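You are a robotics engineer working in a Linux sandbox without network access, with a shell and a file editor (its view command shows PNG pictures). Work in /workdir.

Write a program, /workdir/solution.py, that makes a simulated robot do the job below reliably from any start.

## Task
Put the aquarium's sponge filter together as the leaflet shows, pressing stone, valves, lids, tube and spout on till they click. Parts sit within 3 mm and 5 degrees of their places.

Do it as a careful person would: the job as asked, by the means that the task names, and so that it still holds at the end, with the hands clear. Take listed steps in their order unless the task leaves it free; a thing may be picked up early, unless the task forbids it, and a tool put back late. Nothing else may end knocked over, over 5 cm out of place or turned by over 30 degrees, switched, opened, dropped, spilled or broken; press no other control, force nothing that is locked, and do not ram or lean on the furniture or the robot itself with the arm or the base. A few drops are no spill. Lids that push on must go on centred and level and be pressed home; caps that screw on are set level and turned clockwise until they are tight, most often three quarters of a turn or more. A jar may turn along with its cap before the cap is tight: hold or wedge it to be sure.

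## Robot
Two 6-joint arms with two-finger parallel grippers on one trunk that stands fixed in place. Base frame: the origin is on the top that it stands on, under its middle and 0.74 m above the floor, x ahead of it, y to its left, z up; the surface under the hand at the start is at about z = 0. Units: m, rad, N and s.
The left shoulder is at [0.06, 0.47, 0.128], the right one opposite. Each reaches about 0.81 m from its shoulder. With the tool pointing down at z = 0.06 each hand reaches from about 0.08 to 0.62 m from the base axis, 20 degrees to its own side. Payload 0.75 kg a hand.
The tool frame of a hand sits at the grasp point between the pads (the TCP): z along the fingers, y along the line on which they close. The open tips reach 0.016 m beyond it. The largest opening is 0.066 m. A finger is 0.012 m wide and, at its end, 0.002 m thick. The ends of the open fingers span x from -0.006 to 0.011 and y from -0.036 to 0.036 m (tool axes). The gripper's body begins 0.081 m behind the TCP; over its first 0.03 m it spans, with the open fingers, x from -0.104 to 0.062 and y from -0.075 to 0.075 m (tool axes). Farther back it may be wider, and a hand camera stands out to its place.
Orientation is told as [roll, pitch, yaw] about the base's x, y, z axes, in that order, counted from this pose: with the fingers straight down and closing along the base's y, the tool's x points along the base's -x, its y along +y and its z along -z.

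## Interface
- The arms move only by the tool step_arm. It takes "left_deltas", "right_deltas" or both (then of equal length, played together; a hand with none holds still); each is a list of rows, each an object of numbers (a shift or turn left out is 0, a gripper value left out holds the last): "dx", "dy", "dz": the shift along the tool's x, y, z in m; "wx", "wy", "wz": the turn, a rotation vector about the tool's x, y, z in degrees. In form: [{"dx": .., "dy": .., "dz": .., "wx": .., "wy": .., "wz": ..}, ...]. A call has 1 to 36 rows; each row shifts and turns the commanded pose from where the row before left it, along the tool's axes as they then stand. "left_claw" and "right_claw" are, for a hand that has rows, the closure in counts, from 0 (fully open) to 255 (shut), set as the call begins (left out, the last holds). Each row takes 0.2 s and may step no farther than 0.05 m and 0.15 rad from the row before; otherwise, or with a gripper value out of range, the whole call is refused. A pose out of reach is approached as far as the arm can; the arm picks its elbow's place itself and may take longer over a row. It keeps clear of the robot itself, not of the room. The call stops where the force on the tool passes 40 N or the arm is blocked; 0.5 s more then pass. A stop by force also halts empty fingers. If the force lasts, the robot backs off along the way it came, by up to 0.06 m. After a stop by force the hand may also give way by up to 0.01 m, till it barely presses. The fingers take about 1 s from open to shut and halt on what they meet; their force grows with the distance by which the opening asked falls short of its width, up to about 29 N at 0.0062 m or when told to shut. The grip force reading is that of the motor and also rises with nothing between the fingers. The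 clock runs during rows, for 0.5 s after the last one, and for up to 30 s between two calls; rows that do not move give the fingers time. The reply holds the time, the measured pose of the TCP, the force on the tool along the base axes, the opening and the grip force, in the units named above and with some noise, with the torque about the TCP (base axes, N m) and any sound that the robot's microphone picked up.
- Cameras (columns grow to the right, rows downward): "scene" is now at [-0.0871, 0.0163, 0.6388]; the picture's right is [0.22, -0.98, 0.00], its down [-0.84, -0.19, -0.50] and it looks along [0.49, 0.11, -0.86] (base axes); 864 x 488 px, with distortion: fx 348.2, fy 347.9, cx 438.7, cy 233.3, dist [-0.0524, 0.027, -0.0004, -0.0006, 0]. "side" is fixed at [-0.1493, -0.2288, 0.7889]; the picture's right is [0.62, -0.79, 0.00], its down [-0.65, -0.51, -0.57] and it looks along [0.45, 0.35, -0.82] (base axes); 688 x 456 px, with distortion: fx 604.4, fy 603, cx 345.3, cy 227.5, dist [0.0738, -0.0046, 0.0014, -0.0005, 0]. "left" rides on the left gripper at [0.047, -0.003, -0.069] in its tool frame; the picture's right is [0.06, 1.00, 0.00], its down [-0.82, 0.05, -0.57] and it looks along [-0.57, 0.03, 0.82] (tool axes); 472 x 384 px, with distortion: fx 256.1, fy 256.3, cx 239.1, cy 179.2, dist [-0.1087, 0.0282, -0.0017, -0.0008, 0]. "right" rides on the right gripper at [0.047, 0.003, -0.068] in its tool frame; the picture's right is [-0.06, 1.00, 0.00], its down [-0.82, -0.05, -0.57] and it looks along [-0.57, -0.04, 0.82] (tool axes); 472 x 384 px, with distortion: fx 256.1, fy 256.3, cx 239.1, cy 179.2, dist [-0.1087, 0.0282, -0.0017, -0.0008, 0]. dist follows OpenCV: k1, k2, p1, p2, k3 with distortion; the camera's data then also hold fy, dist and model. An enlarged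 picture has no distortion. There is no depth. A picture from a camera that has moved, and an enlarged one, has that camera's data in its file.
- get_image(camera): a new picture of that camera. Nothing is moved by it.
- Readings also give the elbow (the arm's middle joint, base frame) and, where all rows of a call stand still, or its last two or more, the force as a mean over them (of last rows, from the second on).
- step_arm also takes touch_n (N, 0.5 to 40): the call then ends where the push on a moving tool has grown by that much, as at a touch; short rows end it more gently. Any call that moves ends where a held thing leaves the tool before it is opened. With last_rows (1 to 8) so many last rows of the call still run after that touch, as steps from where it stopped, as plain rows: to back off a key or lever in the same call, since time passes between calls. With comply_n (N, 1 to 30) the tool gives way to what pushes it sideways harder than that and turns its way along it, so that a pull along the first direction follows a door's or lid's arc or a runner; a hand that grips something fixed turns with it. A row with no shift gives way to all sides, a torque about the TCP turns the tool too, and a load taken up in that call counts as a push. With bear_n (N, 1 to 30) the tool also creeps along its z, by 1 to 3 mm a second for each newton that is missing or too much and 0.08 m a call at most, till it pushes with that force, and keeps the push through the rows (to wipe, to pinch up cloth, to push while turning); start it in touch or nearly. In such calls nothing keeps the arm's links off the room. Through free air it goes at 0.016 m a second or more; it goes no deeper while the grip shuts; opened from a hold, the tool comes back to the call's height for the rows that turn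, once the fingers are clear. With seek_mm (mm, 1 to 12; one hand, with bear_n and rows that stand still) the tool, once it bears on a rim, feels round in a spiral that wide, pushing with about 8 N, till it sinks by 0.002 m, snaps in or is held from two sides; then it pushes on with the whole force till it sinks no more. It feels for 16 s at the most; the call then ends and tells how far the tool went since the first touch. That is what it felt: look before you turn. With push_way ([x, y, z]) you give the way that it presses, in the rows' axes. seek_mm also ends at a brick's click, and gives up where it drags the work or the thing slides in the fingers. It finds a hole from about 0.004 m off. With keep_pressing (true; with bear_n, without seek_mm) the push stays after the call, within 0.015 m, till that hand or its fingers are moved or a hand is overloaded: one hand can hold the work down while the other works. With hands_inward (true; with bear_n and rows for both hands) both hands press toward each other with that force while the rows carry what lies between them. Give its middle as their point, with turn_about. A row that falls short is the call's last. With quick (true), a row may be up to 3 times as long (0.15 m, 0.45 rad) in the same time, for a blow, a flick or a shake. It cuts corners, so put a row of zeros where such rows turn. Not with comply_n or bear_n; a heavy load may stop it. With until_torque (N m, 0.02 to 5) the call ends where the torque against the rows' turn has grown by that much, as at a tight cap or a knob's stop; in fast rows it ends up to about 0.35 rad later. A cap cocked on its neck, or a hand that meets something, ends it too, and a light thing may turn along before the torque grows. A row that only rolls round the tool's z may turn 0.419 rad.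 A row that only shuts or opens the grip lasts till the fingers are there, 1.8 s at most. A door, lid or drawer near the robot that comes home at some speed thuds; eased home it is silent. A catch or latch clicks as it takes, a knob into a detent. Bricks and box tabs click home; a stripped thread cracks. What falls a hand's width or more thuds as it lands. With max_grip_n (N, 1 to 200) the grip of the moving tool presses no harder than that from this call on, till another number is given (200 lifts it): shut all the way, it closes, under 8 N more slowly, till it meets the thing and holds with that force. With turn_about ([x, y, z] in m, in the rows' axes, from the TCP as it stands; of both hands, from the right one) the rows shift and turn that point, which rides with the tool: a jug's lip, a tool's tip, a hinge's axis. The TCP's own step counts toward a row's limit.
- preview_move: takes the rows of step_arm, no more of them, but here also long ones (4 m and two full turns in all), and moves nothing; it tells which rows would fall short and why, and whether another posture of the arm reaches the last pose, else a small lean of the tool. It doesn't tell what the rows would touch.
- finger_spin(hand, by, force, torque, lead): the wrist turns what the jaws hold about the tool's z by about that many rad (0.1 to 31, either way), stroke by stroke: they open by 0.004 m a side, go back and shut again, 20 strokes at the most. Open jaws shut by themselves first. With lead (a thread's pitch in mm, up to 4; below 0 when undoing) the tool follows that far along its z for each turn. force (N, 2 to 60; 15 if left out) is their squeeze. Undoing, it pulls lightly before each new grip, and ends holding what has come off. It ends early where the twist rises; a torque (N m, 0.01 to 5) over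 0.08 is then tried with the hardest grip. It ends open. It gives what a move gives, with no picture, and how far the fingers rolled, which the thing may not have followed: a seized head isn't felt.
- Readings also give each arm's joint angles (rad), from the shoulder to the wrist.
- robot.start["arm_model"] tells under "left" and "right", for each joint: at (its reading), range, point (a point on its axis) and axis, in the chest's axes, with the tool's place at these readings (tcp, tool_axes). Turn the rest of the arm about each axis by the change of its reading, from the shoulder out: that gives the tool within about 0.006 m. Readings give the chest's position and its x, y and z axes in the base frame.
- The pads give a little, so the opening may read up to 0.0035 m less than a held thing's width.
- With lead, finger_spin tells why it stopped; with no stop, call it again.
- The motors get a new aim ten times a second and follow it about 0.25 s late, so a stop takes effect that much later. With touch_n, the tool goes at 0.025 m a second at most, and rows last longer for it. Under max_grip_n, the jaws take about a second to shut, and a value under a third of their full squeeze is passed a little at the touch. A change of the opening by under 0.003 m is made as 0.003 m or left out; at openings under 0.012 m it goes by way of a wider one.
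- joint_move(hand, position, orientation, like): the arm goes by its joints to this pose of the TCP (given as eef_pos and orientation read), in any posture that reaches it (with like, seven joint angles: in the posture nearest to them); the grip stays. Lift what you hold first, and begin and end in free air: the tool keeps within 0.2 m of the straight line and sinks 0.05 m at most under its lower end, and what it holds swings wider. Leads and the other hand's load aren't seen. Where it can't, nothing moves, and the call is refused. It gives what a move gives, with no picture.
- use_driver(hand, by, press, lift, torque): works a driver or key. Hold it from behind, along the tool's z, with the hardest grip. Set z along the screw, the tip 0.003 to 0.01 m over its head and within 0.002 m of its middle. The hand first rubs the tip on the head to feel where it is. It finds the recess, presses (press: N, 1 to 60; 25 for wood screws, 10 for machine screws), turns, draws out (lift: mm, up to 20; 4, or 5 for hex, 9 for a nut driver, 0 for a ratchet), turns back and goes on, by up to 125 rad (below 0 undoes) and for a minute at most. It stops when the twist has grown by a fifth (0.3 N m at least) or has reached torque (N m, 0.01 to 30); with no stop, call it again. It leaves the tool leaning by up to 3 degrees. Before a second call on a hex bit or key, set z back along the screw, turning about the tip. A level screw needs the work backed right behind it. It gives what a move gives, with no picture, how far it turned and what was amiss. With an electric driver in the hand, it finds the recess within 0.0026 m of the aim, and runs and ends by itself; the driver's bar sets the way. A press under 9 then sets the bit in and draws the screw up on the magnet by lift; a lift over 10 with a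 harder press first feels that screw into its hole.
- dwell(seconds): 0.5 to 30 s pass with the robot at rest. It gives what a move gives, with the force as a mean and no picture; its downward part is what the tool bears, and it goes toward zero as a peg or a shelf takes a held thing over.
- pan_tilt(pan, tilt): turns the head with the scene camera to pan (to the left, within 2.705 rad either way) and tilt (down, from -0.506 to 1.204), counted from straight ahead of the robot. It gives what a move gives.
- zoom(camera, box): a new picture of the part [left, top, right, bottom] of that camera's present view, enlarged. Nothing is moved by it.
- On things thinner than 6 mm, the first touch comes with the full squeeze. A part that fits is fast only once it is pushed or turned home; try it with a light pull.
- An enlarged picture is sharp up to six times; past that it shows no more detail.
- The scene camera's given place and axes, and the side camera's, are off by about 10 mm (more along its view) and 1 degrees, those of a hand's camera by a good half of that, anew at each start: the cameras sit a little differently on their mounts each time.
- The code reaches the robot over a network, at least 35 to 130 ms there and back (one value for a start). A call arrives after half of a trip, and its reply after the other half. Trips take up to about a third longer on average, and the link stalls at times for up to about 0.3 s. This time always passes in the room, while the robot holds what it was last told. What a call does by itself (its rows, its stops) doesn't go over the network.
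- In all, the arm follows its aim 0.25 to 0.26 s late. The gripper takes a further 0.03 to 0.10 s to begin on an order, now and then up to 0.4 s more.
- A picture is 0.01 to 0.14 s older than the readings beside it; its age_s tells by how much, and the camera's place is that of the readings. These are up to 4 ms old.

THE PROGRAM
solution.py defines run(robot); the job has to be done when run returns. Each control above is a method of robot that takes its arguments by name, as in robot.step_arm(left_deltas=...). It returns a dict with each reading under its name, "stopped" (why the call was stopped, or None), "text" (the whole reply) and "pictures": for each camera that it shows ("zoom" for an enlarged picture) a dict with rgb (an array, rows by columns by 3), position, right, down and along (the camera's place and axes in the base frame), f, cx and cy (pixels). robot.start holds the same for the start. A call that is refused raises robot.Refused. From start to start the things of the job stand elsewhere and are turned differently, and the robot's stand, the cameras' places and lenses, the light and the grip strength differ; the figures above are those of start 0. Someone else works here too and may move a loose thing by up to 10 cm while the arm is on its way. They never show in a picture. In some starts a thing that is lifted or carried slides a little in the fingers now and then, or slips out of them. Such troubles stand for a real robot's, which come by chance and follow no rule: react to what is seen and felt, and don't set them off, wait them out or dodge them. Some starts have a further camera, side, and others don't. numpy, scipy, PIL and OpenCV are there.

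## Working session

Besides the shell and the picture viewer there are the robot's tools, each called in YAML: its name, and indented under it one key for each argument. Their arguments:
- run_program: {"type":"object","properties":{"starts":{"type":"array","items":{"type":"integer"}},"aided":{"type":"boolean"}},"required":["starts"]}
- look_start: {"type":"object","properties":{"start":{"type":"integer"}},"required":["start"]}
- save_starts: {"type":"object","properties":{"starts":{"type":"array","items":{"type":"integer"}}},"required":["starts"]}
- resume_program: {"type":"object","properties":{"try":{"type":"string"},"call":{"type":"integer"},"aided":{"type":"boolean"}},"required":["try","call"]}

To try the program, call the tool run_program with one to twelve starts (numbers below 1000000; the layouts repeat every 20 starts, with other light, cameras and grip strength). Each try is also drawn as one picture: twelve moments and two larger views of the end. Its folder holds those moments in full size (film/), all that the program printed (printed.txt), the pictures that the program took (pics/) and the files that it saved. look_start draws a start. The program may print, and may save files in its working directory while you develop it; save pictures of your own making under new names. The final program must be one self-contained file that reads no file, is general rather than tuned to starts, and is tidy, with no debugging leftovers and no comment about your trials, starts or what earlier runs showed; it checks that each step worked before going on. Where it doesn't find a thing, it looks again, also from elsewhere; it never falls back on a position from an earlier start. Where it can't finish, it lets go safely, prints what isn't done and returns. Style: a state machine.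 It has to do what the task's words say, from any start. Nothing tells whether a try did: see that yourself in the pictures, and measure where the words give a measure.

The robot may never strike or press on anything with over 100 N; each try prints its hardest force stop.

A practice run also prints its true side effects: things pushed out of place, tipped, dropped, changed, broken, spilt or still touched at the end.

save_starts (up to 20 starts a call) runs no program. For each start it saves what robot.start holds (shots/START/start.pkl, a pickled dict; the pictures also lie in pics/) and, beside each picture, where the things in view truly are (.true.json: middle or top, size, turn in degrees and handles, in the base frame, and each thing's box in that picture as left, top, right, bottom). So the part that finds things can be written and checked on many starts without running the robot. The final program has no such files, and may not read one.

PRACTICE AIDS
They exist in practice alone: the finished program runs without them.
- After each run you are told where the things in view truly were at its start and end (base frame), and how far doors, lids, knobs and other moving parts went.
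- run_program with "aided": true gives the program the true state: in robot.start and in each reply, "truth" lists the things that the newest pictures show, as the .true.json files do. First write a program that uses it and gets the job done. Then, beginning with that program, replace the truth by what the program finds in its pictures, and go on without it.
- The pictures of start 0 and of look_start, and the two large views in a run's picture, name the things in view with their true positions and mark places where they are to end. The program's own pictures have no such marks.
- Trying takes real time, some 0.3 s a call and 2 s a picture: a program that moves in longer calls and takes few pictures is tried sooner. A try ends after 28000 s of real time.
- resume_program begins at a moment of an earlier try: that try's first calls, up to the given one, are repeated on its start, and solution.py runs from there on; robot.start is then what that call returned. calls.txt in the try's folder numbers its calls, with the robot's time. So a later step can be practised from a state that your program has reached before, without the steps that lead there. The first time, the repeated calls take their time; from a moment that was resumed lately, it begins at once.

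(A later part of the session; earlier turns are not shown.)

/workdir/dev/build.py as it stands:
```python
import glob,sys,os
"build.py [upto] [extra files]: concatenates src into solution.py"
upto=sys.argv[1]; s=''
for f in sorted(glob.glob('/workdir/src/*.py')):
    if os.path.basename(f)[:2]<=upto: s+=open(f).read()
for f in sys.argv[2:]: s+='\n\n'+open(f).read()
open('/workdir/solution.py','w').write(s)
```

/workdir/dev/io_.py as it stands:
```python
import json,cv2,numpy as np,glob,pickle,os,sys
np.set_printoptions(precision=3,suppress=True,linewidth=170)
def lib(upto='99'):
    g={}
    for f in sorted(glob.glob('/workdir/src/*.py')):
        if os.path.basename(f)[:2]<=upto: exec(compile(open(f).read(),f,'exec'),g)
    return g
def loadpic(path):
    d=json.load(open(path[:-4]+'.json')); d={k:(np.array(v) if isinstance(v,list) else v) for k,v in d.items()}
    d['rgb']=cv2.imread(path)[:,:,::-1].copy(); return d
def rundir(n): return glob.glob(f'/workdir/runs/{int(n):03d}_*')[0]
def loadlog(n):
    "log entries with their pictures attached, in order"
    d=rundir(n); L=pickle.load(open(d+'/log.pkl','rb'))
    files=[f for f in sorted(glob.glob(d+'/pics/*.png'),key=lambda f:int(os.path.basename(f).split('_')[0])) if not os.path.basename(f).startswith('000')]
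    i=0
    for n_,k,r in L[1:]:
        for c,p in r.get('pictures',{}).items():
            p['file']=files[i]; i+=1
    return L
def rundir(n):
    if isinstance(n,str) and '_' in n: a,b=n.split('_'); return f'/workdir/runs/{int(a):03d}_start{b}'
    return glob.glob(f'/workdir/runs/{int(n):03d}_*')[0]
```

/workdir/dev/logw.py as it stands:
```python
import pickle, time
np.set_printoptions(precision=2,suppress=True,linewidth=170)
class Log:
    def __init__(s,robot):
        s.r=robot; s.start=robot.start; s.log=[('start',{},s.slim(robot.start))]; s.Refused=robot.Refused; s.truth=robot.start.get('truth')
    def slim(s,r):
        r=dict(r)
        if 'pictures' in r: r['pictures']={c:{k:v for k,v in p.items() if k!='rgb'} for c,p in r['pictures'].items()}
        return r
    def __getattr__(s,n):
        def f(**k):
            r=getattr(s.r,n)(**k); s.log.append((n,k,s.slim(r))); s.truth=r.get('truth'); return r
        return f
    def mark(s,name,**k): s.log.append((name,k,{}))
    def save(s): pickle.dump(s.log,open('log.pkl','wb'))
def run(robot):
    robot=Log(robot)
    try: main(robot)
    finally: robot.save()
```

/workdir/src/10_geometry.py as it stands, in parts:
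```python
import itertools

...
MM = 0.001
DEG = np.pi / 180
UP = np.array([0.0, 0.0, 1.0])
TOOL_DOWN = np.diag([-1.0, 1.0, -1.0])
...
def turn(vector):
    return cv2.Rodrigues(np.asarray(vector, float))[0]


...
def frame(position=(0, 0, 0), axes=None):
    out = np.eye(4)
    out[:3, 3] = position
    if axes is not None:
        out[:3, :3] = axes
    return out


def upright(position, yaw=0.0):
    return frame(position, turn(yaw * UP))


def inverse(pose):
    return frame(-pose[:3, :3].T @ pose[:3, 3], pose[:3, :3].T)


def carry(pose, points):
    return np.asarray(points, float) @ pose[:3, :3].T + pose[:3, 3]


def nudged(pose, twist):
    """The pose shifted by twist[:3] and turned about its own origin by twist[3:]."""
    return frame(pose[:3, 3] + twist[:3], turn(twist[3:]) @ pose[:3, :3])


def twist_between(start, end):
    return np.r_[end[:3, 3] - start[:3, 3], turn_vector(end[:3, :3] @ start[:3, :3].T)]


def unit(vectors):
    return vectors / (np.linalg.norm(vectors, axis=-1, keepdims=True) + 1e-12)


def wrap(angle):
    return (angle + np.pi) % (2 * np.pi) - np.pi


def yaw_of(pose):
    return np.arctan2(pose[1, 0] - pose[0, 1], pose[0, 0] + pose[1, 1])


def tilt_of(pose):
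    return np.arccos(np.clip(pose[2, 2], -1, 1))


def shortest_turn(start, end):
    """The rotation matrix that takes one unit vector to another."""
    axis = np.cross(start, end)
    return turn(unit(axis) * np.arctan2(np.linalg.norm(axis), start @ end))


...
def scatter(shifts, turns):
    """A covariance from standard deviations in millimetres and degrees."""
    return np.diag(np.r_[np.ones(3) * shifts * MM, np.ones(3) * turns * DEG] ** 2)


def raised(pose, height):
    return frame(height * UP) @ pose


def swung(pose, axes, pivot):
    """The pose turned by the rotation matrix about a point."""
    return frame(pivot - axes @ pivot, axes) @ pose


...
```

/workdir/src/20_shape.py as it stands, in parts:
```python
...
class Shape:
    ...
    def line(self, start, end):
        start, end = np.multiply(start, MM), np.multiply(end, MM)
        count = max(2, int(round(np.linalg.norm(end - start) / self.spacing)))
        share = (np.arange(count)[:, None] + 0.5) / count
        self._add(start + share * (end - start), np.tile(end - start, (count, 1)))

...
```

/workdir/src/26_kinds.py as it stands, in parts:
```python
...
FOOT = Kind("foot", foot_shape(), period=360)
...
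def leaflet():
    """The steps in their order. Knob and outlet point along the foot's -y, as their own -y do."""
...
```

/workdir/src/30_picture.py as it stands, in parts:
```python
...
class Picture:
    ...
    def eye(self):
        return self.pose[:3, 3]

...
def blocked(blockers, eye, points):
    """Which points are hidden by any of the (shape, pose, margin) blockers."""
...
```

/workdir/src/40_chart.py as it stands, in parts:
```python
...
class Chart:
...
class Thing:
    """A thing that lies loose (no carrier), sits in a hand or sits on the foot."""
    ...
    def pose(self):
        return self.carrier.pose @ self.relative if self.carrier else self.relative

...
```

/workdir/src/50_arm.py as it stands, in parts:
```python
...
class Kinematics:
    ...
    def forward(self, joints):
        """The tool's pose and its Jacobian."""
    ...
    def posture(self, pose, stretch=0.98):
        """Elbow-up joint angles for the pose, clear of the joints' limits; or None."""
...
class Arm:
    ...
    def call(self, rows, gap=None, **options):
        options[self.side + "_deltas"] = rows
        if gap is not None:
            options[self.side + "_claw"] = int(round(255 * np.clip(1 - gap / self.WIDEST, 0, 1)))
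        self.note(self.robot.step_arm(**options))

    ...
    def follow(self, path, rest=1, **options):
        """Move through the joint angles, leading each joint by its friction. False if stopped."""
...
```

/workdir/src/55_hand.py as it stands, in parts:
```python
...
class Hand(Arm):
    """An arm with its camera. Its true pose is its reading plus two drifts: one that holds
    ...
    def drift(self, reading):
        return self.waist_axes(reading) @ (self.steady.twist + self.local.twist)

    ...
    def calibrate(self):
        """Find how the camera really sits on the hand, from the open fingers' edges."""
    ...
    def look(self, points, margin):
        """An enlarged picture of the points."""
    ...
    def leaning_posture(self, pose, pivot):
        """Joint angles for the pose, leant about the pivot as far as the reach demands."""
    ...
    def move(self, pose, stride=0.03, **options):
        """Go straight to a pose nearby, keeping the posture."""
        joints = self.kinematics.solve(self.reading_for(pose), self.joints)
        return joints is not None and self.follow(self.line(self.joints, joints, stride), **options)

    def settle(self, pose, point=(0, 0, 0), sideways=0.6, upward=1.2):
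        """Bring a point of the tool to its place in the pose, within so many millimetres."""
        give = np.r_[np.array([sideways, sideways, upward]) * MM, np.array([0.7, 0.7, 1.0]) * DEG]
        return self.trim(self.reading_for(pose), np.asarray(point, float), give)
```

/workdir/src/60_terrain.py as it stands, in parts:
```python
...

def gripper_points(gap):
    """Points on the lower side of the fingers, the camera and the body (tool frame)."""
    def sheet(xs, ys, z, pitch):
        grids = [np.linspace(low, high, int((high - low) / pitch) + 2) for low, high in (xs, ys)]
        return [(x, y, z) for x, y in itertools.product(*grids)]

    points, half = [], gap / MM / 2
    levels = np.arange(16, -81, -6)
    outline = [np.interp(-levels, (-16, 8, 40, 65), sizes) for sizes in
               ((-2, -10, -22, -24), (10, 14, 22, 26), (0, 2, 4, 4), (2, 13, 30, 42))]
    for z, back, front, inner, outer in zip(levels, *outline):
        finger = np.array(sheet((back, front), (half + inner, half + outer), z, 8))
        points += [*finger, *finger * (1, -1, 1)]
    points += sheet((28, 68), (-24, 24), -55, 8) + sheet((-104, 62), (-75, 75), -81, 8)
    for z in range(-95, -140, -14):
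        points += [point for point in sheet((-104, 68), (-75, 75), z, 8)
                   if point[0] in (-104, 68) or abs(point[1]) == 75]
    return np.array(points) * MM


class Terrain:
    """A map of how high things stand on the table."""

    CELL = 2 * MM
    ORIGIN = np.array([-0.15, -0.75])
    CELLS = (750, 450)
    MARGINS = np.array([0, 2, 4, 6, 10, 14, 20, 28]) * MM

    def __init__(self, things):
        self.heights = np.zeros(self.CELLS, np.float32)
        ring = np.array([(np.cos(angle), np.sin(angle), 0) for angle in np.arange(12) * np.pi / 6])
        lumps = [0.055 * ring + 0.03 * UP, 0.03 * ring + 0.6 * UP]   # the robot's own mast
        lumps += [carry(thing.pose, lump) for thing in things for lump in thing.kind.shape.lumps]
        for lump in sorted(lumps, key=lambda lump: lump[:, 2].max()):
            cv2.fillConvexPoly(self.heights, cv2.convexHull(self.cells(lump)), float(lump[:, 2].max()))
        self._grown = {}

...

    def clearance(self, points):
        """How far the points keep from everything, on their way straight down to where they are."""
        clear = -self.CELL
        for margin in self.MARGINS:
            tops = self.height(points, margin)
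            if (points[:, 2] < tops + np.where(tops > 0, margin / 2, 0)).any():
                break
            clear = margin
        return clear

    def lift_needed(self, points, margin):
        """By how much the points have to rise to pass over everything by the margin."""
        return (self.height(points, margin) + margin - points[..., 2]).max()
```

View /tmp/m.png

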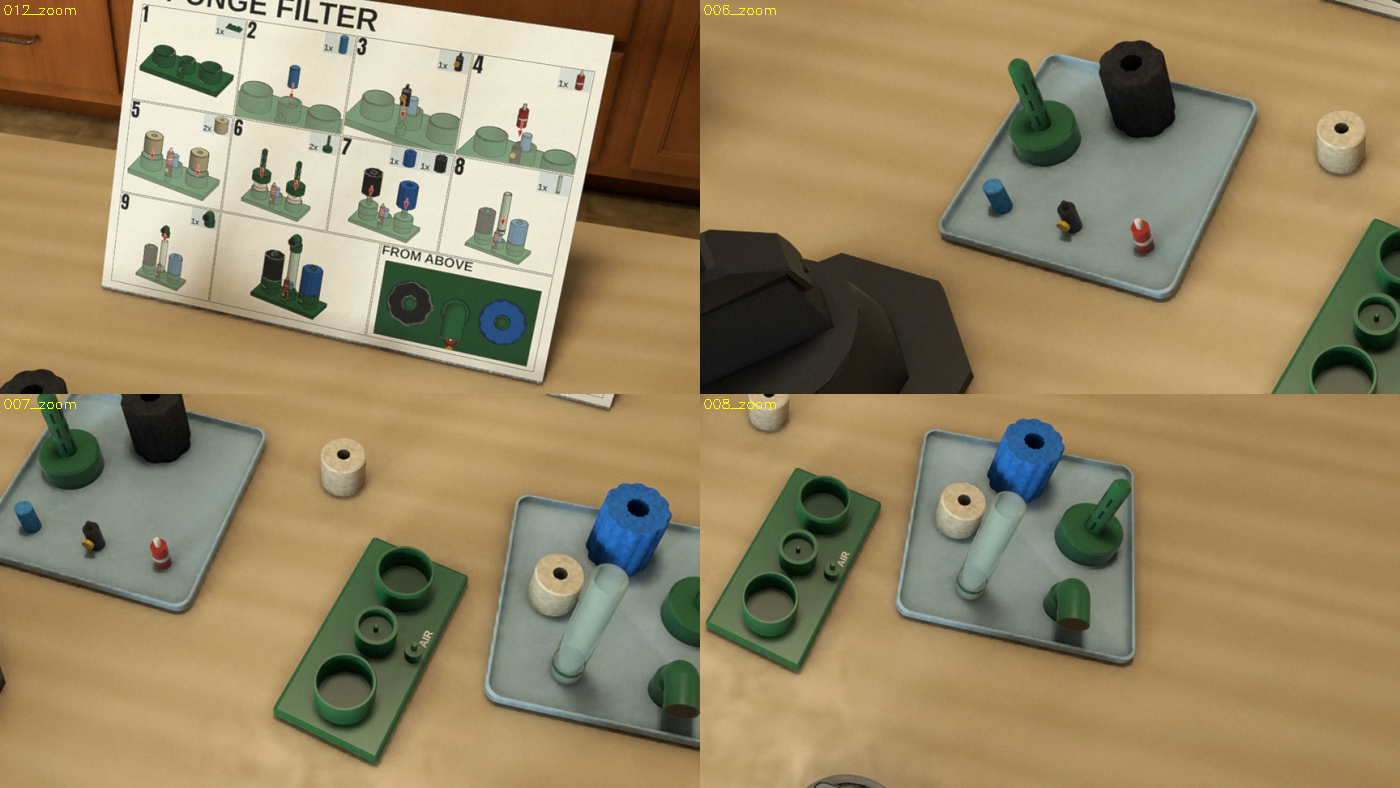

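```bash
cd /workdir && python3 - <<'E'
import sys; sys.path.insert(0,'dev')
from io_ import *
s=pickle.load(open('shots/0/start.pkl','rb'))
print(s.keys()); print(s['arm_model']['left']); print(s['text'][:600] if 'text' in s else '')
L=pickle.load(open('runs/006_start0/log.pkl','rb'))
for n,k,r in L:
    if n=='step_arm': print(r['text']); print({k:v for k,v in r.items() if k not in('text',)}); break
for n,k,r in L:
    if n=='zoom': print(r['text']); print(r.get('truth')); print(r['pictures']); break
for s in range(20):
    d={}
    for f in glob.glob(f'shots/{s}/pics/*.true.json'):
        for x in json.load(open(f))['things']: d[(x['name'],tuple(x['centre']))]=x
    print(s,[(k[0],k[1],v['yaw'],v['size']) for k,v in d.items() if 'leaf' in k[0] or not any(w in k[0] for w in('foot','tray','tube','ceramic','spout','valve','lid','sponge','stone'))], len(d))
E
```

```text
dict_keys(['stopped', 'text', 't', 'left_eef_pos', 'left_orientation', 'left_ft_force', 'left_wrist_torque', 'left_finger_gap', 'left_finger_force', 'left_joint angles', 'left_elbow', 'right_eef_pos', 'right_orientation', 'right_ft_force', 'right_wrist_torque', 'right_finger_gap', 'right_finger_force', 'right_joint angles', 'right_elbow', 'chest position', 'chest axes', 'head pan, tilt', 'pictures', 'arm_model'])
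{'at': [0.92834, 0.39828, 0.0, 1.06849, 0.00105, 1.69803, 0.92014], 'range': [[-3.05433, 3.05433], [-1.81514, 1.22173], [0.0, 0.0], [0.03491, 3.10669], [-3.05433, 3.05433], [-1.8326, 2.19911], [-3.05433, 3.05433]], 'point': [[0.06, 0.47, -0.048], [0.06, 0.47, 0.0], [0.06, 0.47, 0.0], [0.1626, 0.3329, 0.2534], [0.2818, 0.1736, 0.2742], [0.3414, 0.094, 0.2846], [0.3399, 0.0959, 0.1799]], 'axis': [[0.0, 0.0, -1.0], [0.8006, 0.5992, 0.0], [0.0, 0.0, 0.0], [0.8006, 0.5992, 0.0], [-0.596, 0.7963, -0.1038], [0.8007, 0.5991, -0.001], [0.0148, -0.018, 0.9997]], 'slides': [False, False, False, False, False, False, False], 'tcp': [0.3385, 0.0976, 0.0849], 'tool_axes': [[-0.9999, 0.0073, 0.0141], [0.0076, 0.9998, 0.0179], [-0.014, 0.018, -0.9997]]}
t: 0.0
left_eef_pos: [0.3384, 0.0975, 0.2129]
left_orientation: [0.017, 0.014, -0.007]
left_ft_force: [-0.3, 0.2, -0.6]
left_wrist_torque: [-0.02, -0.04, 0.01]
left_finger_gap: 0.0659
left_finger_force: 0.1
left_joint angles: [0.929, 0.398, 0.0, 1.068, 0.002, 1.698, 0.92]
left_elbow: [0.163, 0.333, 0.3809]
right_eef_pos: [0.3163, -0.1563, 0.2588]
right_orientation: [-0.014, 0.014, 0.007]
right_ft_force: [0.2, 0.1, -0.1]
right_wrist_torque: [-0.05, 0.0, 0.0]
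right_finger_gap: 0.0659
right_finger_force: 0.1
right_joint angles: [0.885, 0.182, 0.0, 1.234, 0.002, 1.747, 0.878]
right_elbow: [0.1308,
t: 1.6
left_eef_pos: [0.2542, 0.1218, 0.1671]
left_orientation: [0.005, 0.005, -0.517]
left_ft_force: [4.4, -10.5, 0.9]
left_wrist_torque: [0.07, -0.02, 0.1]
left_finger_gap: 0.0659
left_finger_force: 0.0
left_joint angles: [1.063, 0.152, 0.0, 1.583, -0.002, 1.415, 0.546]
left_elbow: [0.111, 0.379, 0.4161]
right_eef_pos: [0.3163, -0.1562, 0.2588]
right_orientation: [-0.014, 0.016, 0.007]
right_ft_force: [-0.6, -1.5, -0.4]
right_wrist_torque: [0.2, -0.04, 0.0]
right_finger_gap: 0.0659
right_finger_force: 0.0
right_joint angles: [0.885, 0.182, 0.0, 1.234, 0.003, 1.747, 0.878]
right_elbow: [0.1318, -0.383, 0.412]
left joints allow a turn about the tool's z of: [3.491, -2.443]
chest position: [0.0, 0.0, 0.1281]
chest axes: [[1.0, 0.0, 0.0], [0.0, 1.0, 0.0], [0.0, 0.0, 1.0]]
head pan, tilt: [0.22, 1.042]
{'stopped': None, 't': 1.6, 'left_eef_pos': [0.2542, 0.1218, 0.1671], 'left_orientation': [0.005, 0.005, -0.517], 'left_ft_force': [4.4, -10.5, 0.9], 'left_wrist_torque': [0.07, -0.02, 0.1], 'left_finger_gap': 0.0659, 'left_finger_force': 0.0, 'left_joint angles': [1.063, 0.152, 0.0, 1.583, -0.002, 1.415, 0.546], 'left_elbow': [0.111, 0.379, 0.4161], 'right_eef_pos': [0.3163, -0.1562, 0.2588], 'right_orientation': [-0.014, 0.016, 0.007], 'right_ft_force': [-0.6, -1.5, -0.4], 'right_wrist_torque': [0.2, -0.04, 0.0], 'right_finger_gap': 0.0659, 'right_finger_force': 0.0, 'right_joint angles': [0.885, 0.182, 0.0, 1.234, 0.003, 1.747, 0.878], 'right_elbow': [0.1318, -0.383, 0.412], "left joints allow a turn about the tool's z of": [3.491, -2.443], 'chest position': [0.0, 0.0, 0.1281], 'chest axes': [[1.0, 0.0, 0.0], [0.0, 1.0, 0.0], [0.0, 0.0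, 1.0]], 'head pan, tilt': [0.22, 1.042], 'truth': [{'name': 'weighted filter foot', 'centre': [0.22, 0.1, 0.019], 'size': [0.18, 0.09, 0.038], 'yaw': -10.0, 'tilt': 0, 'foot_top_z': [0.0, 0.038]}, {'name': 'ceramic block', 'centre': [0.374, 0.174, 0.018], 'size': [0.039, 0.039, 0.036], 'yaw': 22.0, 'tilt': 0, 'foot_top_z': [0.0, 0.036]}, {'name': 'black coarse sponge', 'centre': [0.362, 0.347, 0.037], 'size': [0.052, 0.052, 0.065], 'yaw': -90.0, 'tilt': 0, 'foot_top_z': [0.004, 0.069]}, {'name': 'ceramic block', 'centre': [0.306, -0.028, 0.022], 'size': [0.039, 0.039, 0.036], 'yaw': -86.0, 'tilt': 0, 'foot_top_z': [0.004, 0.04]}, {'name': 'blue fine sponge', 'centre': [0.366, -0.075, 0.037], 'size': [0.052, 0.052, 0.065], 'yaw': -86.0, 'tilt': 0, 'foot_top_z': [0.004, 0.069]}, {'name': 'strainer lid', 'centre': [0.312, 0.413, 0.052], 'size': [0.052, 0.052, 0.095], 'yaw': -90.0, 'tilt': 0, 'foot_top_z': [0.004, 0.099]}, {'name': 'strainer lid', 'centre': [0.32, -0.144, 0.052], 'size': [0.052, 0.052, 0.095], 'yaw': -86.0, 'tilt': 0, 'foot_top_z': [0.004, 0.099]}, {'name': 'air stone', 'centre': [0.24, 0.417, 0.019], 'size': [0.014, 0.014, 0.03], 'yaw': -90.0, 'tilt': 0, 'foot_top_z': [0.004, 0.034]}, {'name': 'lift tube', 'centre': [0.242, -0.05, 0.074], 'size': [0.024, 0.024, 0.14], 'yaw': -86.0, 'tilt': 0, 'foot_top_z': [0.004, 0.144]}, {'name': 'outlet spout', 'centre': [0.239, -0.131, 0.028], 'size': [0.03, 0.047, 0.048], 'yaw': -86.0, 'tilt': 0, 'foot_top_z': [0.004, 0.052]}, {'name': 'air valve', 'centre': [0.237, 0.355, 0.021], 'size': [0.013, 0.018, 0.034], 'yaw': -90.0, 'tilt': 0, 'foot_top_z': [0.004, 0.038]}, {'name': 'check valve', 'centre': [0.24, 0.293, 0.023], 'size': [0.013, 0.013, 0.037], 'yaw': -90.0, 'tilt': 0, 'foot_top_z': [0.004, 0.041]}, {'name': 'rinsing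 tray', 'centre': [0.305, -0.086, 0.011], 'size': [0.2, 0.2, 0.022], 'yaw': -86.0, 'tilt': 0, 'foot_top_z': [0.0, 0.022]}, {'name': 'small parts tray', 'centre': [0.3, 0.355, 0.006], 'size': [0.2, 0.2, 0.012], 'yaw': -90.0, 'tilt': 0, 'foot_top_z': [0.0, 0.012]}, {'name': 'filter leaflet', 'centre': [0.635, 0.16, 0.133], 'size': [0.42, 0.193, 0.265], 'yaw': -93.0, 'tilt': 0, 'foot_top_z': [0.0, 0.265]}], 'pictures': {}}
0 [('filter leaflet', (0.635, 0.16, 0.133), -93.0, [0.42, 0.193, 0.265])] 15
1 [('filter leaflet', (0.634, 0.214, 0.133), -94.0, [0.42, 0.193, 0.265])] 15
2 [('filter leaflet', (0.553, 0.205, 0.133), -83.0, [0.42, 0.193, 0.265])] 15
3 [('filter leaflet', (0.585, 0.052, 0.133), -104.0, [0.42, 0.193, 0.265])] 15
4 [('filter leaflet', (0.622, 0.139, 0.133), -90.0, [0.42, 0.193, 0.265])] 15
5 [('filter leaflet', (0.58, 0.053, 0.133), -96.0, [0.42, 0.193, 0.265])] 15
6 [('filter leaflet', (0.59, -0.041, 0.133), -91.0, [0.42, 0.193, 0.265])] 15
7 [('filter leaflet', (0.592, 0.065, 0.133), -90.0, [0.42, 0.193, 0.265])] 15
8 [('filter leaflet', (0.599, 0.087, 0.133), -90.0, [0.42, 0.193, 0.265])] 15
9 [('filter leaflet', (0.618, 0.068, 0.133), -92.0, [0.42, 0.193, 0.265])] 15
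10 [('filter leaflet', (0.6, 0.082, 0.133), -82.0, [0.42, 0.193, 0.265])] 15
11 [('filter leaflet', (0.597, 0.201, 0.133), -76.0, [0.42, 0.193, 0.265])] 15
12 [('filter leaflet', (0.564, 0.122, 0.133), -95.0, [0.42, 0.193, 0.265])] 15
13 [('filter leaflet', (0.615, 0.221, 0.133), -82.0, [0.42, 0.193, 0.265])] 15
14 [('filter leaflet', (0.627, 0.002, 0.133), -85.0, [0.42, 0.193, 0.265])] 15
15 [('filter leaflet', (0.574, 0.049, 0.133), -84.0, [0.42, 0.193, 0.265])] 15
16 [('filter leaflet', (0.641, 0.048, 0.133), -91.0, [0.42, 0.193, 0.265])] 15
17 [('filter leaflet', (0.592, 0.199, 0.133), -98.0, [0.42, 0.193, 0.265])] 15
18 [('filter leaflet', (0.601, 0.17, 0.133), -91.0, [0.42, 0.193, 0.265])] 15
19 [('filter leaflet', (0.616, 0.016, 0.133), -86.0, [0.42, 0.193, 0.265])] 15
```

```bash
cd /workdir && cat > src/65_plan.py <<'E'


# ---------------------------------------------------------------------------
# Choosing grips
# ---------------------------------------------------------------------------

PINCH = np.array([3.0, 0.0, 10.0]) * MM   # where the pads meet a thing, tool frame
YAWS = np.arange(-180, 180, 15) * DEG


class Grip:
    """A way to hold a standing thing: the hand's heading, its lean, and how good that is."""

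    def __init__(self, hand, kind, yaw, pitch=0.0, score=0.0):
        self.hand, self.kind, self.yaw, self.pitch, self.score = hand, kind, yaw, pitch, score

    def tool(self, pose):
        axes = turn(self.yaw * UP) @ turn((0, -self.pitch, 0)) @ TOOL_DOWN
        return frame(carry(pose, (0, 0, self.kind.hold - PINCH[2])), axes) @ frame(-PINCH)


def rate(grip, pose, terrain, gap, rise):
    """Score the grip on a thing in this pose; None where it lacks reach or room."""
    tool = grip.tool(pose)
    room = terrain.clearance(carry(tool, gripper_points(gap)))
    joints = grip.hand.posture(tool) if room >= 2 * MM else None
    if joints is None or grip.hand.posture(raised(tool, rise)) is None:
        return None
    cramped = max(0, 14 - room / MM) ** 2 / 20
    stretched = max(0, 0.75 - joints[2]) * 6
    rolled = max(0, abs(joints[5]) - 2.6) * 5 + 0.2 * abs(joints[5])
    grip.score = -(cramped + stretched + rolled + abs(grip.pitch) * 3)
    return grip


def grips(hand, kind, pose, terrain, gap, rise, yaws=YAWS, pitch=0.0):
    """All workable grips, the best first."""
    rated = (rate(Grip(hand, kind, yaw, pitch), pose, terrain, gap, rise) for yaw in yaws)
    return sorted(filter(None, rated), key=lambda grip: -grip.score)
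E
python3 - <<'E'
s=open('/workdir/src/60_terrain.py').read()
s=s.replace("def gripper_points(gap):","@functools.cache\ndef gripper_points(gap):")
s=s.replace("""        lumps += [carry(thing""","""        lumps += [0.065 * ring + (0.06, y, 0.19) for y in (-0.47, 0.47)]   # and its shoulders
        lumps += [carry(thing""")
open('/workdir/src/60_terrain.py','w').write(s)
s=open('/workdir/src/10_geometry.py').read()
s=s.replace("import itertools","import functools\nimport itertools")
open('/workdir/src/10_geometry.py','w').write(s)
E
cat > dev/aid.py <<'E'
NAMES={'weighted filter foot':FOOT,'air stone':STONE,'air valve':AIR_VALVE,'check valve':CHECK_VALVE,'ceramic block':CERAMIC,'strainer lid':LID,'black coarse sponge':BLACK_SPONGE,'blue fine sponge':BLUE_SPONGE,'lift tube':TUBE,'outlet spout':SPOUT,'rinsing tray':DEEP_TRAY,'small parts tray':LOW_TRAY}
def true_pose(t):
    k=NAMES[t['name']]; F=upright((t['centre'][0],t['centre'][1],t['foot_top_z'][0]),t['yaw']*DEG)
    return F@frame((0,{SPOUT:0.0085,AIR_VALVE:0.0025}.get(k,0),0))
def things_from_truth(chart,truth,noise=0.0):
    out=[]; rng=np.random.default_rng(0)
    for t in truth:
        if t['name'] in NAMES:
            th=Thing(chart,NAMES[t['name']]); P=true_pose(t); P[:2,3]+=rng.normal(size=2)*noise
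            th.put(P,scatter((6,6,0.4),(0.2,0.2,4))); out.append(th)
    return out
def tw(v): return '['+' '.join(f'{x:5.1f}' for x in np.r_[v[:3]/MM,v[3:]/DEG])+']'
E
cat > dev/plan0.py <<'E'
from io_ import *
import time
globals().update(lib('69')); exec(open('/workdir/dev/aid.py').read())
class R: pass
for s in range(20):
    r=R(); r.start=pickle.load(open(f'/workdir/shots/{s}/start.pkl','rb'))
    d={}
    for f in glob.glob(f'/workdir/shots/{s}/pics/*.true.json'):
        for x in json.load(open(f))['things']: d[(x['name'],tuple(x['centre']))]=x
    chart=Chart(); H=[Hand(r,h,chart) for h in('left','right')]
    things=things_from_truth(chart,list(d.values())); foot=[t for t in things if t.kind is FOOT][0]
    out=[]; t0=time.time()
    for st in leaflet():
        c=[t for t in things if t.kind is st.kind and t.carrier is None]
        part=max(c,key=lambda t:t.pose[1,3]); T=Terrain([t for t in things if t is not part]); k=st.kind
        gap=min(k.width+20*MM,0.066)
        txt=k.name[:3]+k.name.split()[-1][:2]+':'
        for h in H:
            yp=YAWS if not k.keyed else yaw_of(part.pose)+np.array([1,-1])*np.pi/2
            ys=YAWS if not k.keyed else yaw_of(foot.pose)+np.array([1,-1])*np.pi/2
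            a=grips(h,k,part.pose,T,gap,0.02,yp); b=grips(h,k,foot.pose@st.seat,T,min(k.width+8*MM,0.066),st.travel+0.01,ys)
            txt+=(f'{-a[0].score:.0f}' if a else '-')+(f'{-b[0].score:.0f}' if b else '-')+'/'
        out.append(txt[:-1]); part.put(st.seat,scatter(1,1),foot)
    print(s,' '.join(out),f'{time.time()-t0:.1f}s')
E
cd dev && python3 plan0.py
```

```text
0 airst:05/-- airva:04/-3 cheva:03/-3 cerbl:0-/-- cerbl:--/-- strli:00/-- strli:-0/0- blasp:00/-- blusp:-0/0- liftu:00/0- sposp:-5/0- 1.9s
1 airst:05/-- airva:03/-- cheva:03/-- cerbl:0-/-- cerbl:--/-- strli:00/-- strli:-0/0- blasp:00/-- blusp:-0/0- liftu:00/0- sposp:-3/0- 1.7s
2 airst:05/-5 airva:04/-3 cheva:03/-3 cerbl:0-/-- cerbl:--/-- strli:00/-- strli:-0/00 blasp:00/-- blusp:-0/00 liftu:-0/0- sposp:-5/0- 2.0s
3 airst:05/-- airva:03/-3 cheva:03/-3 cerbl:0-/-- cerbl:--/-- strli:00/-- strli:-0/0- blasp:00/-- blusp:-0/0- liftu:-0/0- sposp:-7/0- 1.7s
4 airst:05/-- airva:03/-- cheva:03/-- cerbl:0-/-- cerbl:--/-- strli:00/-- strli:-0/0- blasp:00/-- blusp:-0/0- liftu:00/0- sposp:-5/0- 1.7s
5 airst:05/-- airva:03/-- cheva:03/-- cerbl:0-/-- cerbl:--/-- strli:00/-- strli:-0/0- blasp:00/-- blusp:-0/0- liftu:00/0- sposp:-5/0- 1.7s
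6 airst:05/-5 airva:03/-3 cheva:03/-3 cerbl:0-/-- cerbl:--/-- strli:00/-0 strli:-0/0- blasp:00/-0 blusp:-0/0- liftu:-0/0- sposp:-5/0- 1.9s
7 airst:05/-- airva:05/-- cheva:03/-- cerbl:0-/-- cerbl:--/-- strli:00/-- strli:-0/0- blasp:00/-- blusp:-0/0- liftu:00/0- sposp:-5/0- 1.7s
8 airst:05/-- airva:04/-- cheva:03/-- cerbl:0-/-- cerbl:--/-- strli:00/-- strli:-0/0- blasp:00/-- blusp:-0/0- liftu:00/0- sposp:-5/0- 1.8s
9 airst:05/-- airva:03/-- cheva:03/-- cerbl:0-/-- cerbl:--/-- strli:00/-- strli:-0/0- blasp:00/-- blusp:-0/0- liftu:00/0- sposp:-5/0- 1.8s
10 airst:05/-5 airva:03/-- cheva:03/-- cerbl:0-/-- cerbl:--/-- strli:00/-0 strli:-0/0- blasp:00/-0 blusp:-0/0- liftu:-0/0- sposp:-5/0- 1.9s
11 airst:05/-- airva:05/-- cheva:03/-- cerbl:0-/-- cerbl:--/-- strli:00/-- strli:-0/02 blasp:00/-- blusp:-0/0- liftu:00/0- sposp:-5/0- 1.8s
12 airst:05/-5 airva:03/-3 cheva:03/-3 cerbl:0-/-- cerbl:--/-- strli:00/-0 strli:-0/00 blasp:00/-- blusp:-0/0- liftu:-0/00 sposp:-5/0- 2.1s
13 airst:05/-- airva:03/-- cheva:13/-- cerbl:0-/-- cerbl:--/-- strli:00/-- strli:-0/0- blasp:00/-- blusp:-0/0- liftu:00/0- sposp:-5/0- 1.7s
14 airst:05/-- airva:03/-- cheva:03/-- cerbl:0-/-- cerbl:--/-- strli:00/-- strli:-0/0- blasp:00/-- blusp:-0/0- liftu:10/0- sposp:-5/0- 1.8s
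15 airst:05/-- airva:03/-- cheva:03/-- cerbl:0-/-- cerbl:--/-- strli:00/-- strli:-0/0- blasp:00/-- blusp:-0/0- liftu:00/0- sposp:-5/0- 1.8s
16 airst:05/-- airva:03/-- cheva:03/-- cerbl:0-/-- cerbl:--/-- strli:00/-- strli:-0/0- blasp:00/-- blusp:-0/0- liftu:-0/0- sposp:-5/0- 1.7s
17 airst:05/-- airva:34/-3 cheva:03/-4 cerbl:0-/-- cerbl:--/-- strli:00/-- strli:-0/0- blasp:00/-- blusp:-0/0- liftu:00/0- sposp:-5/0- 1.9s
18 airst:05/-- airva:04/-- cheva:03/-- cerbl:0-/-- cerbl:--/-- strli:00/-- strli:-0/0- blasp:00/-- blusp:-0/0- liftu:00/0- sposp:-5/0- 1.8s
19 airst:05/-- airva:03/-- cheva:03/-- cerbl:0-/-- cerbl:--/-- strli:00/-- strli:-0/00 blasp:00/-- blusp:-0/0- liftu:-0/0- sposp:-5/0- 1.8s
```

```bash
cd /workdir && python3 - <<'E'
s=open('/workdir/src/60_terrain.py').read()
a=s.index("    def clearance"); b=s.index("    def lift_needed")
s=s[:a]+'''    def clearance(self, points):
        """How far each point keeps from everything, on its way straight down to where it is."""
        clear, free = np.full(len(points), -self.CELL), np.ones(len(points), bool)
        for margin in self.MARGINS:
            tops = self.height(points, margin)
            free &= points[:, 2] >= tops + np.where(tops > 0, margin / 2, 0)
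            clear[free] = margin
        return clear

'''+s[b:]
s=s.replace("MARGINS = np.array([0, 2, 4, 6, 10, 14, 20, 28]) * MM","MARGINS = np.array([0, 2, 4, 6, 10, 14, 20]) * MM")
s=s.replace("""        self.heights = np.zeros(self.CELLS, np.float32)
""","""        self.things = things
        self.heights = np.zeros(self.CELLS, np.float32)
""")
open('/workdir/src/60_terrain.py','w').write(s)
s=open('/workdir/src/65_plan.py').read()
a=s.index("def rate"); b=s.index("def grips")
s=s[:a]+'''def rate(grip, pose, terrain, gap, rise):
    """Score the grip on a thing in this pose; None where it lacks reach or room."""
    tool = grip.tool(pose)
    room = terrain.clearance(carry(tool, gripper_points(round(gap, 3)))) / MM
    joints = grip.hand.posture(tool) if room.min() >= 0 else None
    if joints is None or grip.hand.posture(raised(tool, rise)) is None:
        return None
    crowding = (1 - room / 20) ** 4
    stretched = max(0, 0.75 - joints[2]) * 6
    rolled = max(0, abs(joints[5]) - 2.6) * 5 + 0.15 * abs(joints[5])
    grip.score = -(10 * crowding.max() + 0.15 * crowding.sum() + stretched + rolled + 3 * abs(grip.pitch))
    grip.score -= 5 * hidden_share(grip.kind, pose, carry(tool, grip.hand.mount[:3, 3]), terrain.things)
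    return grip


def hidden_share(kind, pose, eye, things):
    """How much of the ground round a thing's near side other things hide from the eye."""
    toward = unit((eye - pose[:3, 3]) * (1, 1, 0))
    ring = [turn(angle * UP) @ toward * (kind.radius + 3 * MM) for angle in np.linspace(-1.5, 1.5, 9)]
    near = [(thing.kind.shape, thing.pose, 0.0) for thing in things
            if thing.kind is not FOOT and np.linalg.norm(thing.middle[:2] - eye[:2]) < 0.1]
    return blocked(near, eye, pose[:3, 3] + ring + 15 * MM * UP).mean()


'''+s[b:]
open('/workdir/src/65_plan.py','w').write(s)
s=open('/workdir/src/26_kinds.py').read()
s=s.replace("hold=43","hold=44")
open('/workdir/src/26_kinds.py','w').write(s)
E
cat > dev/e9.py <<'E'
import sys
_obs=Chart.observe
def observe(self,thing,pictures,slack=None):
    before=thing.relative.copy(); m=Chart.match; fits=[]
    def spy(s,t,p):
        prior=t.pose; f=m(s,t,p); fits.append((f,twist_between(prior,f.pose))); return f
    Chart.match=spy
    try: ok=_obs(self,thing,pictures,slack)
    finally: Chart.match=m
    for f,d in fits: print(f'   obs {thing.kind.name:14s} n={f.count:3d} sup={f.support:.2f} sur={f.surprise:4.1f} d={tw(d)} ok={ok}')
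    ROBOT.mark('obs',kind=thing.kind.name,pose=fits[-1][0].pose,camera=pictures[0].pose,gap=getattr(pictures[0].source,'gap',None),tool=getattr(pictures[0].source,'pose',None),ok=ok)
    return ok
Chart.observe=observe
def truth_of(kind,near):
    c=[t for t in ROBOT.truth if NAMES.get(t['name']) is kind]
    return min(c,key=lambda t:np.linalg.norm(np.array(t['centre'][:2])-near[:2])) if c else None
def terrain_without(*skip): return Terrain([t for t in CH.things if t.known and t not in skip])
def travel(hand,goal,load=None):
    terrain=terrain_without(load); points=gripper_points(round(hand.gap,3))
    if load: points=np.vstack([points,carry(load.relative,load.kind.corners)])
    start=hand.pose; end=hand.leaning_posture(goal,goal[:3,3])
    for height in np.arange(max(start[2,3],goal[2,3]),0.42,0.01):
        ends=[raised(p,height-p[2,3]) for p in (start,goal)]
        up,over=[hand.leaning_posture(p,p[:3,3]) for p in ends]
        if up is None or over is None: raise RuntimeError('no way')
        middle=hand.line(up,over,0.03)
        poses=[hand.kinematics.forward(j)[0] for j in [up]+middle]
        if max(terrain.lift_needed(carry(nudged(p,hand.drift(p)),points),0.02) for p in poses)<=0: break
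    ok=hand.follow(hand.line(hand.joints,up,0.02)+middle+hand.line(over,end,0.02),rest=2)
    if not ok: print('travel stopped',hand.stopped)
def sight(hand,thing,margin=8*MM,slack=None):
    return CH.observe(thing,[hand.look(thing.corners,margin)],slack)
def sounds(r):
    return [l for l in r['text'].split('\n') if not l.startswith(('left_','right_','t:','chest','head','left joints','right joints'))]
def pick(hand,part,grip):
    k=part.kind; gap=min(k.width+22*MM,0.066); above=k.height-k.hold+16*MM
    hand.call([{}],gap=gap)
    travel(hand,raised(grip.tool(part.pose),above+30*MM))
    sight(hand,part,25*MM)
    hand.move(raised(grip.tool(part.pose),above+6*MM)); sight(hand,part)
    hand.settle(raised(grip.tool(part.pose),above+6*MM),sideways=1.5,upward=4)
    hand.move(grip.tool(part.pose),0.012); sight(hand,part)
    hand.settle(grip.tool(part.pose),PINCH,sideways=1.0,upward=0.8)
    print('  pick err',tw(twist_between(grip.tool(part.pose),hand.pose)),'drift',tw(hand.steady.twist),tw(hand.local.twist))
    hand.call([{}]*2,gap=0,max_grip_n=k.squeeze); print('  gap',hand.gap,hand.reply[hand.side+'_finger_force'],sounds(hand.reply))
    hand.call([{}]*3); print('  gap',hand.gap,hand.reply[hand.side+'_finger_force'],sounds(hand.reply))
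    rel=inverse(hand.pose)@part.pose
    sq=swung(rel,shortest_turn(rel[:3,2],unit(rel[:3,2]*(1,0,1))),PINCH)
    ax=carry(sq,(0,0,k.hold-PINCH[2])); sq[1,3]-=ax[1]
    part.put(sq,scatter((1.0,0.3,1.0),(0.7,1.0,2)),hand)
    hand.move(raised(hand.pose,25*MM),0.008); print('  gap',hand.gap,sounds(hand.reply))
    sight(hand,part,slack=scatter((3,0.5,4),(2,6,10)))
    print('  held',tw(twist_between(sq,part.relative)))
def insert(hand,part,st,grip,foot,force=25):
    k=part.kind
    def goal(h):
        seat=foot.pose@st.seat
        if not k.keyed:
            trial=seat@inverse(part.relative)
            seat=seat@upright((0,0,0),wrap(grip.yaw-yaw_of(trial@frame(axes=TOOL_DOWN))))
        return seat@frame((0,0,h))@inverse(part.relative)
    tip=part.relative[:3,3]
    travel(hand,goal(st.travel+25*MM),part)
    sight(hand,foot,10*MM); 
    for h in (8*MM,3*MM):
        hand.move(goal(st.travel+h),0.01)
        sight(hand,foot,5*MM); sight(hand,part,12*MM,slack=scatter((3,0.5,4),(2,6,10)))
        ok=hand.settle(goal(st.travel+h),part.relative[:3,3],sideways=0.5,upward=1.5)
        print('  hover',ok,tw(twist_between(foot.pose@st.seat,part.pose)))
    sight(hand,foot,5*MM)
    def where(tag):
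        r=inverse(foot.pose@st.seat)@part.pose
        t=truth_of(k,part.pose[:3,3])
        print(f'  {tag} at',r[:3,3]/MM,'tilt %.1f'%(tilt_of(r)/DEG),'F',hand.force,'gap',hand.gap,sounds(hand.reply),t and (t['centre'],t['foot_top_z'],t['tilt'],t['yaw']))
    where('ready')
    hand.call([{}]*2,bear_n=6); where('bear6')
    if st.clicks:
        hand.call([{}]*4,bear_n=force); where('bear')
    hand.call([{}]*2); where('rest')
    sight(hand,foot,5*MM); sight(hand,part,12*MM,slack=scatter((3,0.5,4),(2,6,10))); where('seen')
    rel=inverse(foot.pose)@part.pose
    hand.call([{}]*3,gap=min(k.width+10*MM,0.066)); where('open')
    part.put(rel,scatter(1,1),foot)
    hand.move(raised(hand.pose,k.height-k.hold+16*MM+10*MM),0.01)
    sight(hand,foot,5*MM); sight(hand,part,12*MM); where('left')
    t=truth_of(FOOT,foot.pose[:3,3]); print('  foot',t)
def setup(robot):
    global ROBOT,CH
    ROBOT=robot; CH=Chart(); L=Hand(robot,'left',CH); R=Hand(robot,'right',CH)
    things=things_from_truth(CH,robot.start['truth'])
    print(L.calibrate(),R.calibrate())
    return L,R,things
def park(hand):
    p=frame((0.33,-0.52,0.28),TOOL_DOWN) if hand.side=='right' else frame((0.26,0.66,0.28),turn(35*DEG*UP)@TOOL_DOWN)
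    travel(hand,p)
def main(robot):
    L,R,things=setup(robot); foot=[t for t in things if t.kind is FOOT][0]
    park(R)
    travel(L,frame(foot.pose[:3,3]+0.17*UP,turn(-0.6*UP)@TOOL_DOWN)); sight(L,foot,25*MM)
    S=leaflet()
    for st in [S[0],S[1],S[2],S[3],S[5],S[7]]:
        k=st.kind; part=max([t for t in things if t.kind is k and t.carrier is None],key=lambda t:t.pose[1,3])
        print('=====',k.name); T=terrain_without(part)
        yp=YAWS if not k.keyed else [yaw_of(part.pose)+np.pi/2]
        ys=YAWS if not k.keyed else [yaw_of(foot.pose)+np.pi/2]
        a=grips(L,k,part.pose,T,min(k.width+22*MM,0.066),0.02,yp)[0]; b=grips(L,k,foot.pose@st.seat,T,min(k.width+10*MM,0.066),st.travel+0.01,ys)[0]
        print('  yaws',a.yaw/DEG,b.yaw/DEG,a.score,b.score)
        pick(L,part,a); insert(L,part,st,b,foot)
    park(L)
E
python3 dev/build.py 69 dev/logw.py dev/aid.py dev/e9.py && python3 -c "import solution"
```

```text
(no output)
```

run_program:
  starts: [0]
  aided: true

```text
start 0: the program crashed; ended at 179 s after 172 calls; force stops 0; side effects: none; picture: runs/009_start0/film.png
truly, at the start (base frame, m): weighted filter foot middle [0.22, 0.1, 0.019], turned -10.0 degrees; ceramic block middle [0.374, 0.174, 0.018], turned 22.0 degrees; black coarse sponge middle [0.362, 0.347, 0.037], turned -90.0 degrees; ceramic block middle [0.306, -0.028, 0.022], turned -86.0 degrees; blue fine sponge middle [0.366, -0.075, 0.037], turned -86.0 degrees; strainer lid middle [0.312, 0.413, 0.052], turned -90.0 degrees; strainer lid middle [0.32, -0.144, 0.052], turned -86.0 degrees; air stone middle [0.24, 0.417, 0.019], turned -90.0 degrees; lift tube middle [0.242, -0.05, 0.074], turned -86.0 degrees; outlet spout middle [0.239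, -0.131, 0.028], turned -86.0 degrees; air valve middle [0.237, 0.355, 0.021], turned -90.0 degrees; check valve middle [0.24, 0.293, 0.023], turned -90.0 degrees; rinsing tray middle [0.305, -0.086, 0.011], turned -86.0 degrees; filter leaflet middle [0.635, 0.16, 0.133], turned -93.0 degrees; small parts tray middle [0.3, 0.355, 0.006], turned -90.0 degrees
truly, at the end (base frame, m): weighted filter foot middle [0.22, 0.1, 0.019], turned -10.0 degrees; ceramic block middle [0.164, 0.112, 0.048], turned 17.0 degrees; black coarse sponge middle [0.361, 0.347, 0.037], turned -90.0 degrees; ceramic block middle [0.306, -0.028, 0.022], turned -86.0 degrees; blue fine sponge middle [0.366, -0.075, 0.037], turned -86.0 degrees; strainer lid middle [0.311, 0.413, 0.052], turned -90.0 degrees; strainer lid middle [0.32, -0.144, 0.052], turned -86.0 degrees; air stone middle [0.22, 0.1, 0.042], turned -114.0 degrees; lift tube middle [0.242, -0.05, 0.074], turned -86.0 degrees; outlet spout middle [0.239, -0.131, 0.028], turned -86.0 degrees; air valve middle [0.214, 0.065, 0.041], turned -10.0 degrees; check valve middle [0.267, 0.037, 0.007], turned -118.0 degrees; rinsing tray middle [0.305, -0.086, 0.011], turned -86.0 degrees; small parts tray middle [0.299, 0.356, 0.006], turned -90.0 degrees
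=[ -0.5  -0.4  -0.1   0.1  -0.0  -0.2] ok=True
   obs ceramic block  n=177 sup=0.84 sur= 0.5 d=[ -0.1   0.1   0.3   0.0   0.1  -0.0] ok=True
  hover True [ -0.1  -0.4  34.4  -0.2   0.0  34.4]
   obs foot           n=312 sup=0.64 sur= 3.8 d=[  0.1  -0.5  -0.2   0.0  -0.0  -0.0] ok=True
   obs ceramic block  n=177 sup=0.85 sur= 0.2 d=[ -0.1   0.1   0.2   0.0   0.0  -0.0] ok=True
  hover False [  0.4   0.5  28.3   0.2  -0.4  34.4]
   obs foot           n=319 sup=0.62 sur= 1.1 d=[ -0.2  -0.1   0.1   0.0   0.0  -0.1] ok=True
  ready at [ 0.29  0.71 28.27] tilt 0.2 F [ 0.1 -1.6 -3.1] gap 0.0377 [] ([0.167, 0.108, 0.056], [0.038, 0.075], 1, 21.0)
  bear6 at [ 1.84 -3.23 28.24] tilt 0.9 F [ 0.4 -4.9  1.5] gap 0.0377 [] ([0.168, 0.105, 0.056], [0.038, 0.075], 1, 21.0)
  rest at [ 1.91 -3.11 28.14] tilt 0.9 F [ 1.2 -4.4  0.7] gap 0.0377 [] ([0.168, 0.105, 0.056], [0.038, 0.075], 1, 21.0)
   obs foot           n=322 sup=0.63 sur= 0.7 d=[ -0.1   0.0   0.1   0.0   0.0  -0.1] ok=True
   obs ceramic block  n=177 sup=0.84 sur= 0.1 d=[ -0.0   0.0   0.1   0.0   0.0  -0.0] ok=True
  seen at [ 2.09 -2.9  28.29] tilt 0.9 F [ 1.2 -4.4  0.7] gap 0.0377 [] ([0.168, 0.105, 0.056], [0.038, 0.075], 1, 21.0)
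  open at [ 1.58 -2.19 28.44] tilt 0.8 F [0.2 1.7 0.1] gap 0.0488 [] ([0.164, 0.112, 0.048], [0.02, 0.076], 27, 17.0)
   obs foot           n=413 sup=0.61 sur= 2.3 d=[  0.4   0.0   0.3  -0.0  -0.1   0.1] ok=True
   obs ceramic block  n=194 sup=0.15 sur= 3.4 d=[ -1.3   1.0  -0.8  -0.4  -0.5   0.0] ok=False
  left at [ 2.09 -2.9  28.29] tilt 0.9 F [-0.3  0.5 -5.8] gap 0.0488 [] ([0.164, 0.112, 0.048], [0.02, 0.076], 27, 17.0)
  foot {'name': 'weighted filter foot', 'centre': [0.22, 0.1, 0.019], 'size': [0.18, 0.09, 0.038], 'yaw': -10.0, 'tilt': 0, 'foot_top_z': [0.0, 0.038]}
===== strainer lid
Traceback (most recent call last):
  File "solution.py", line 1209, in run
    try: main(robot)
         ~~~~^^^^^^^
  File "solution.py", line 1332, in main
    a=grips(L,k,part.pose,T,min(k.width+22*MM,0.066),0.02,yp)[0]; b=grips(L,k,foot.pose@st.seat,T,min(k.width+10*MM,0.066),st.travel+0.01,ys)[0]
                                                                    ~~~~~~~~~~~~~~~~~~~~~~~~~~~~~~~~~~~~~~~~~~~~~~~~~~~~~~~~~~~~~~~~~~~~~~~~~^^^
IndexError: list index out of range
```

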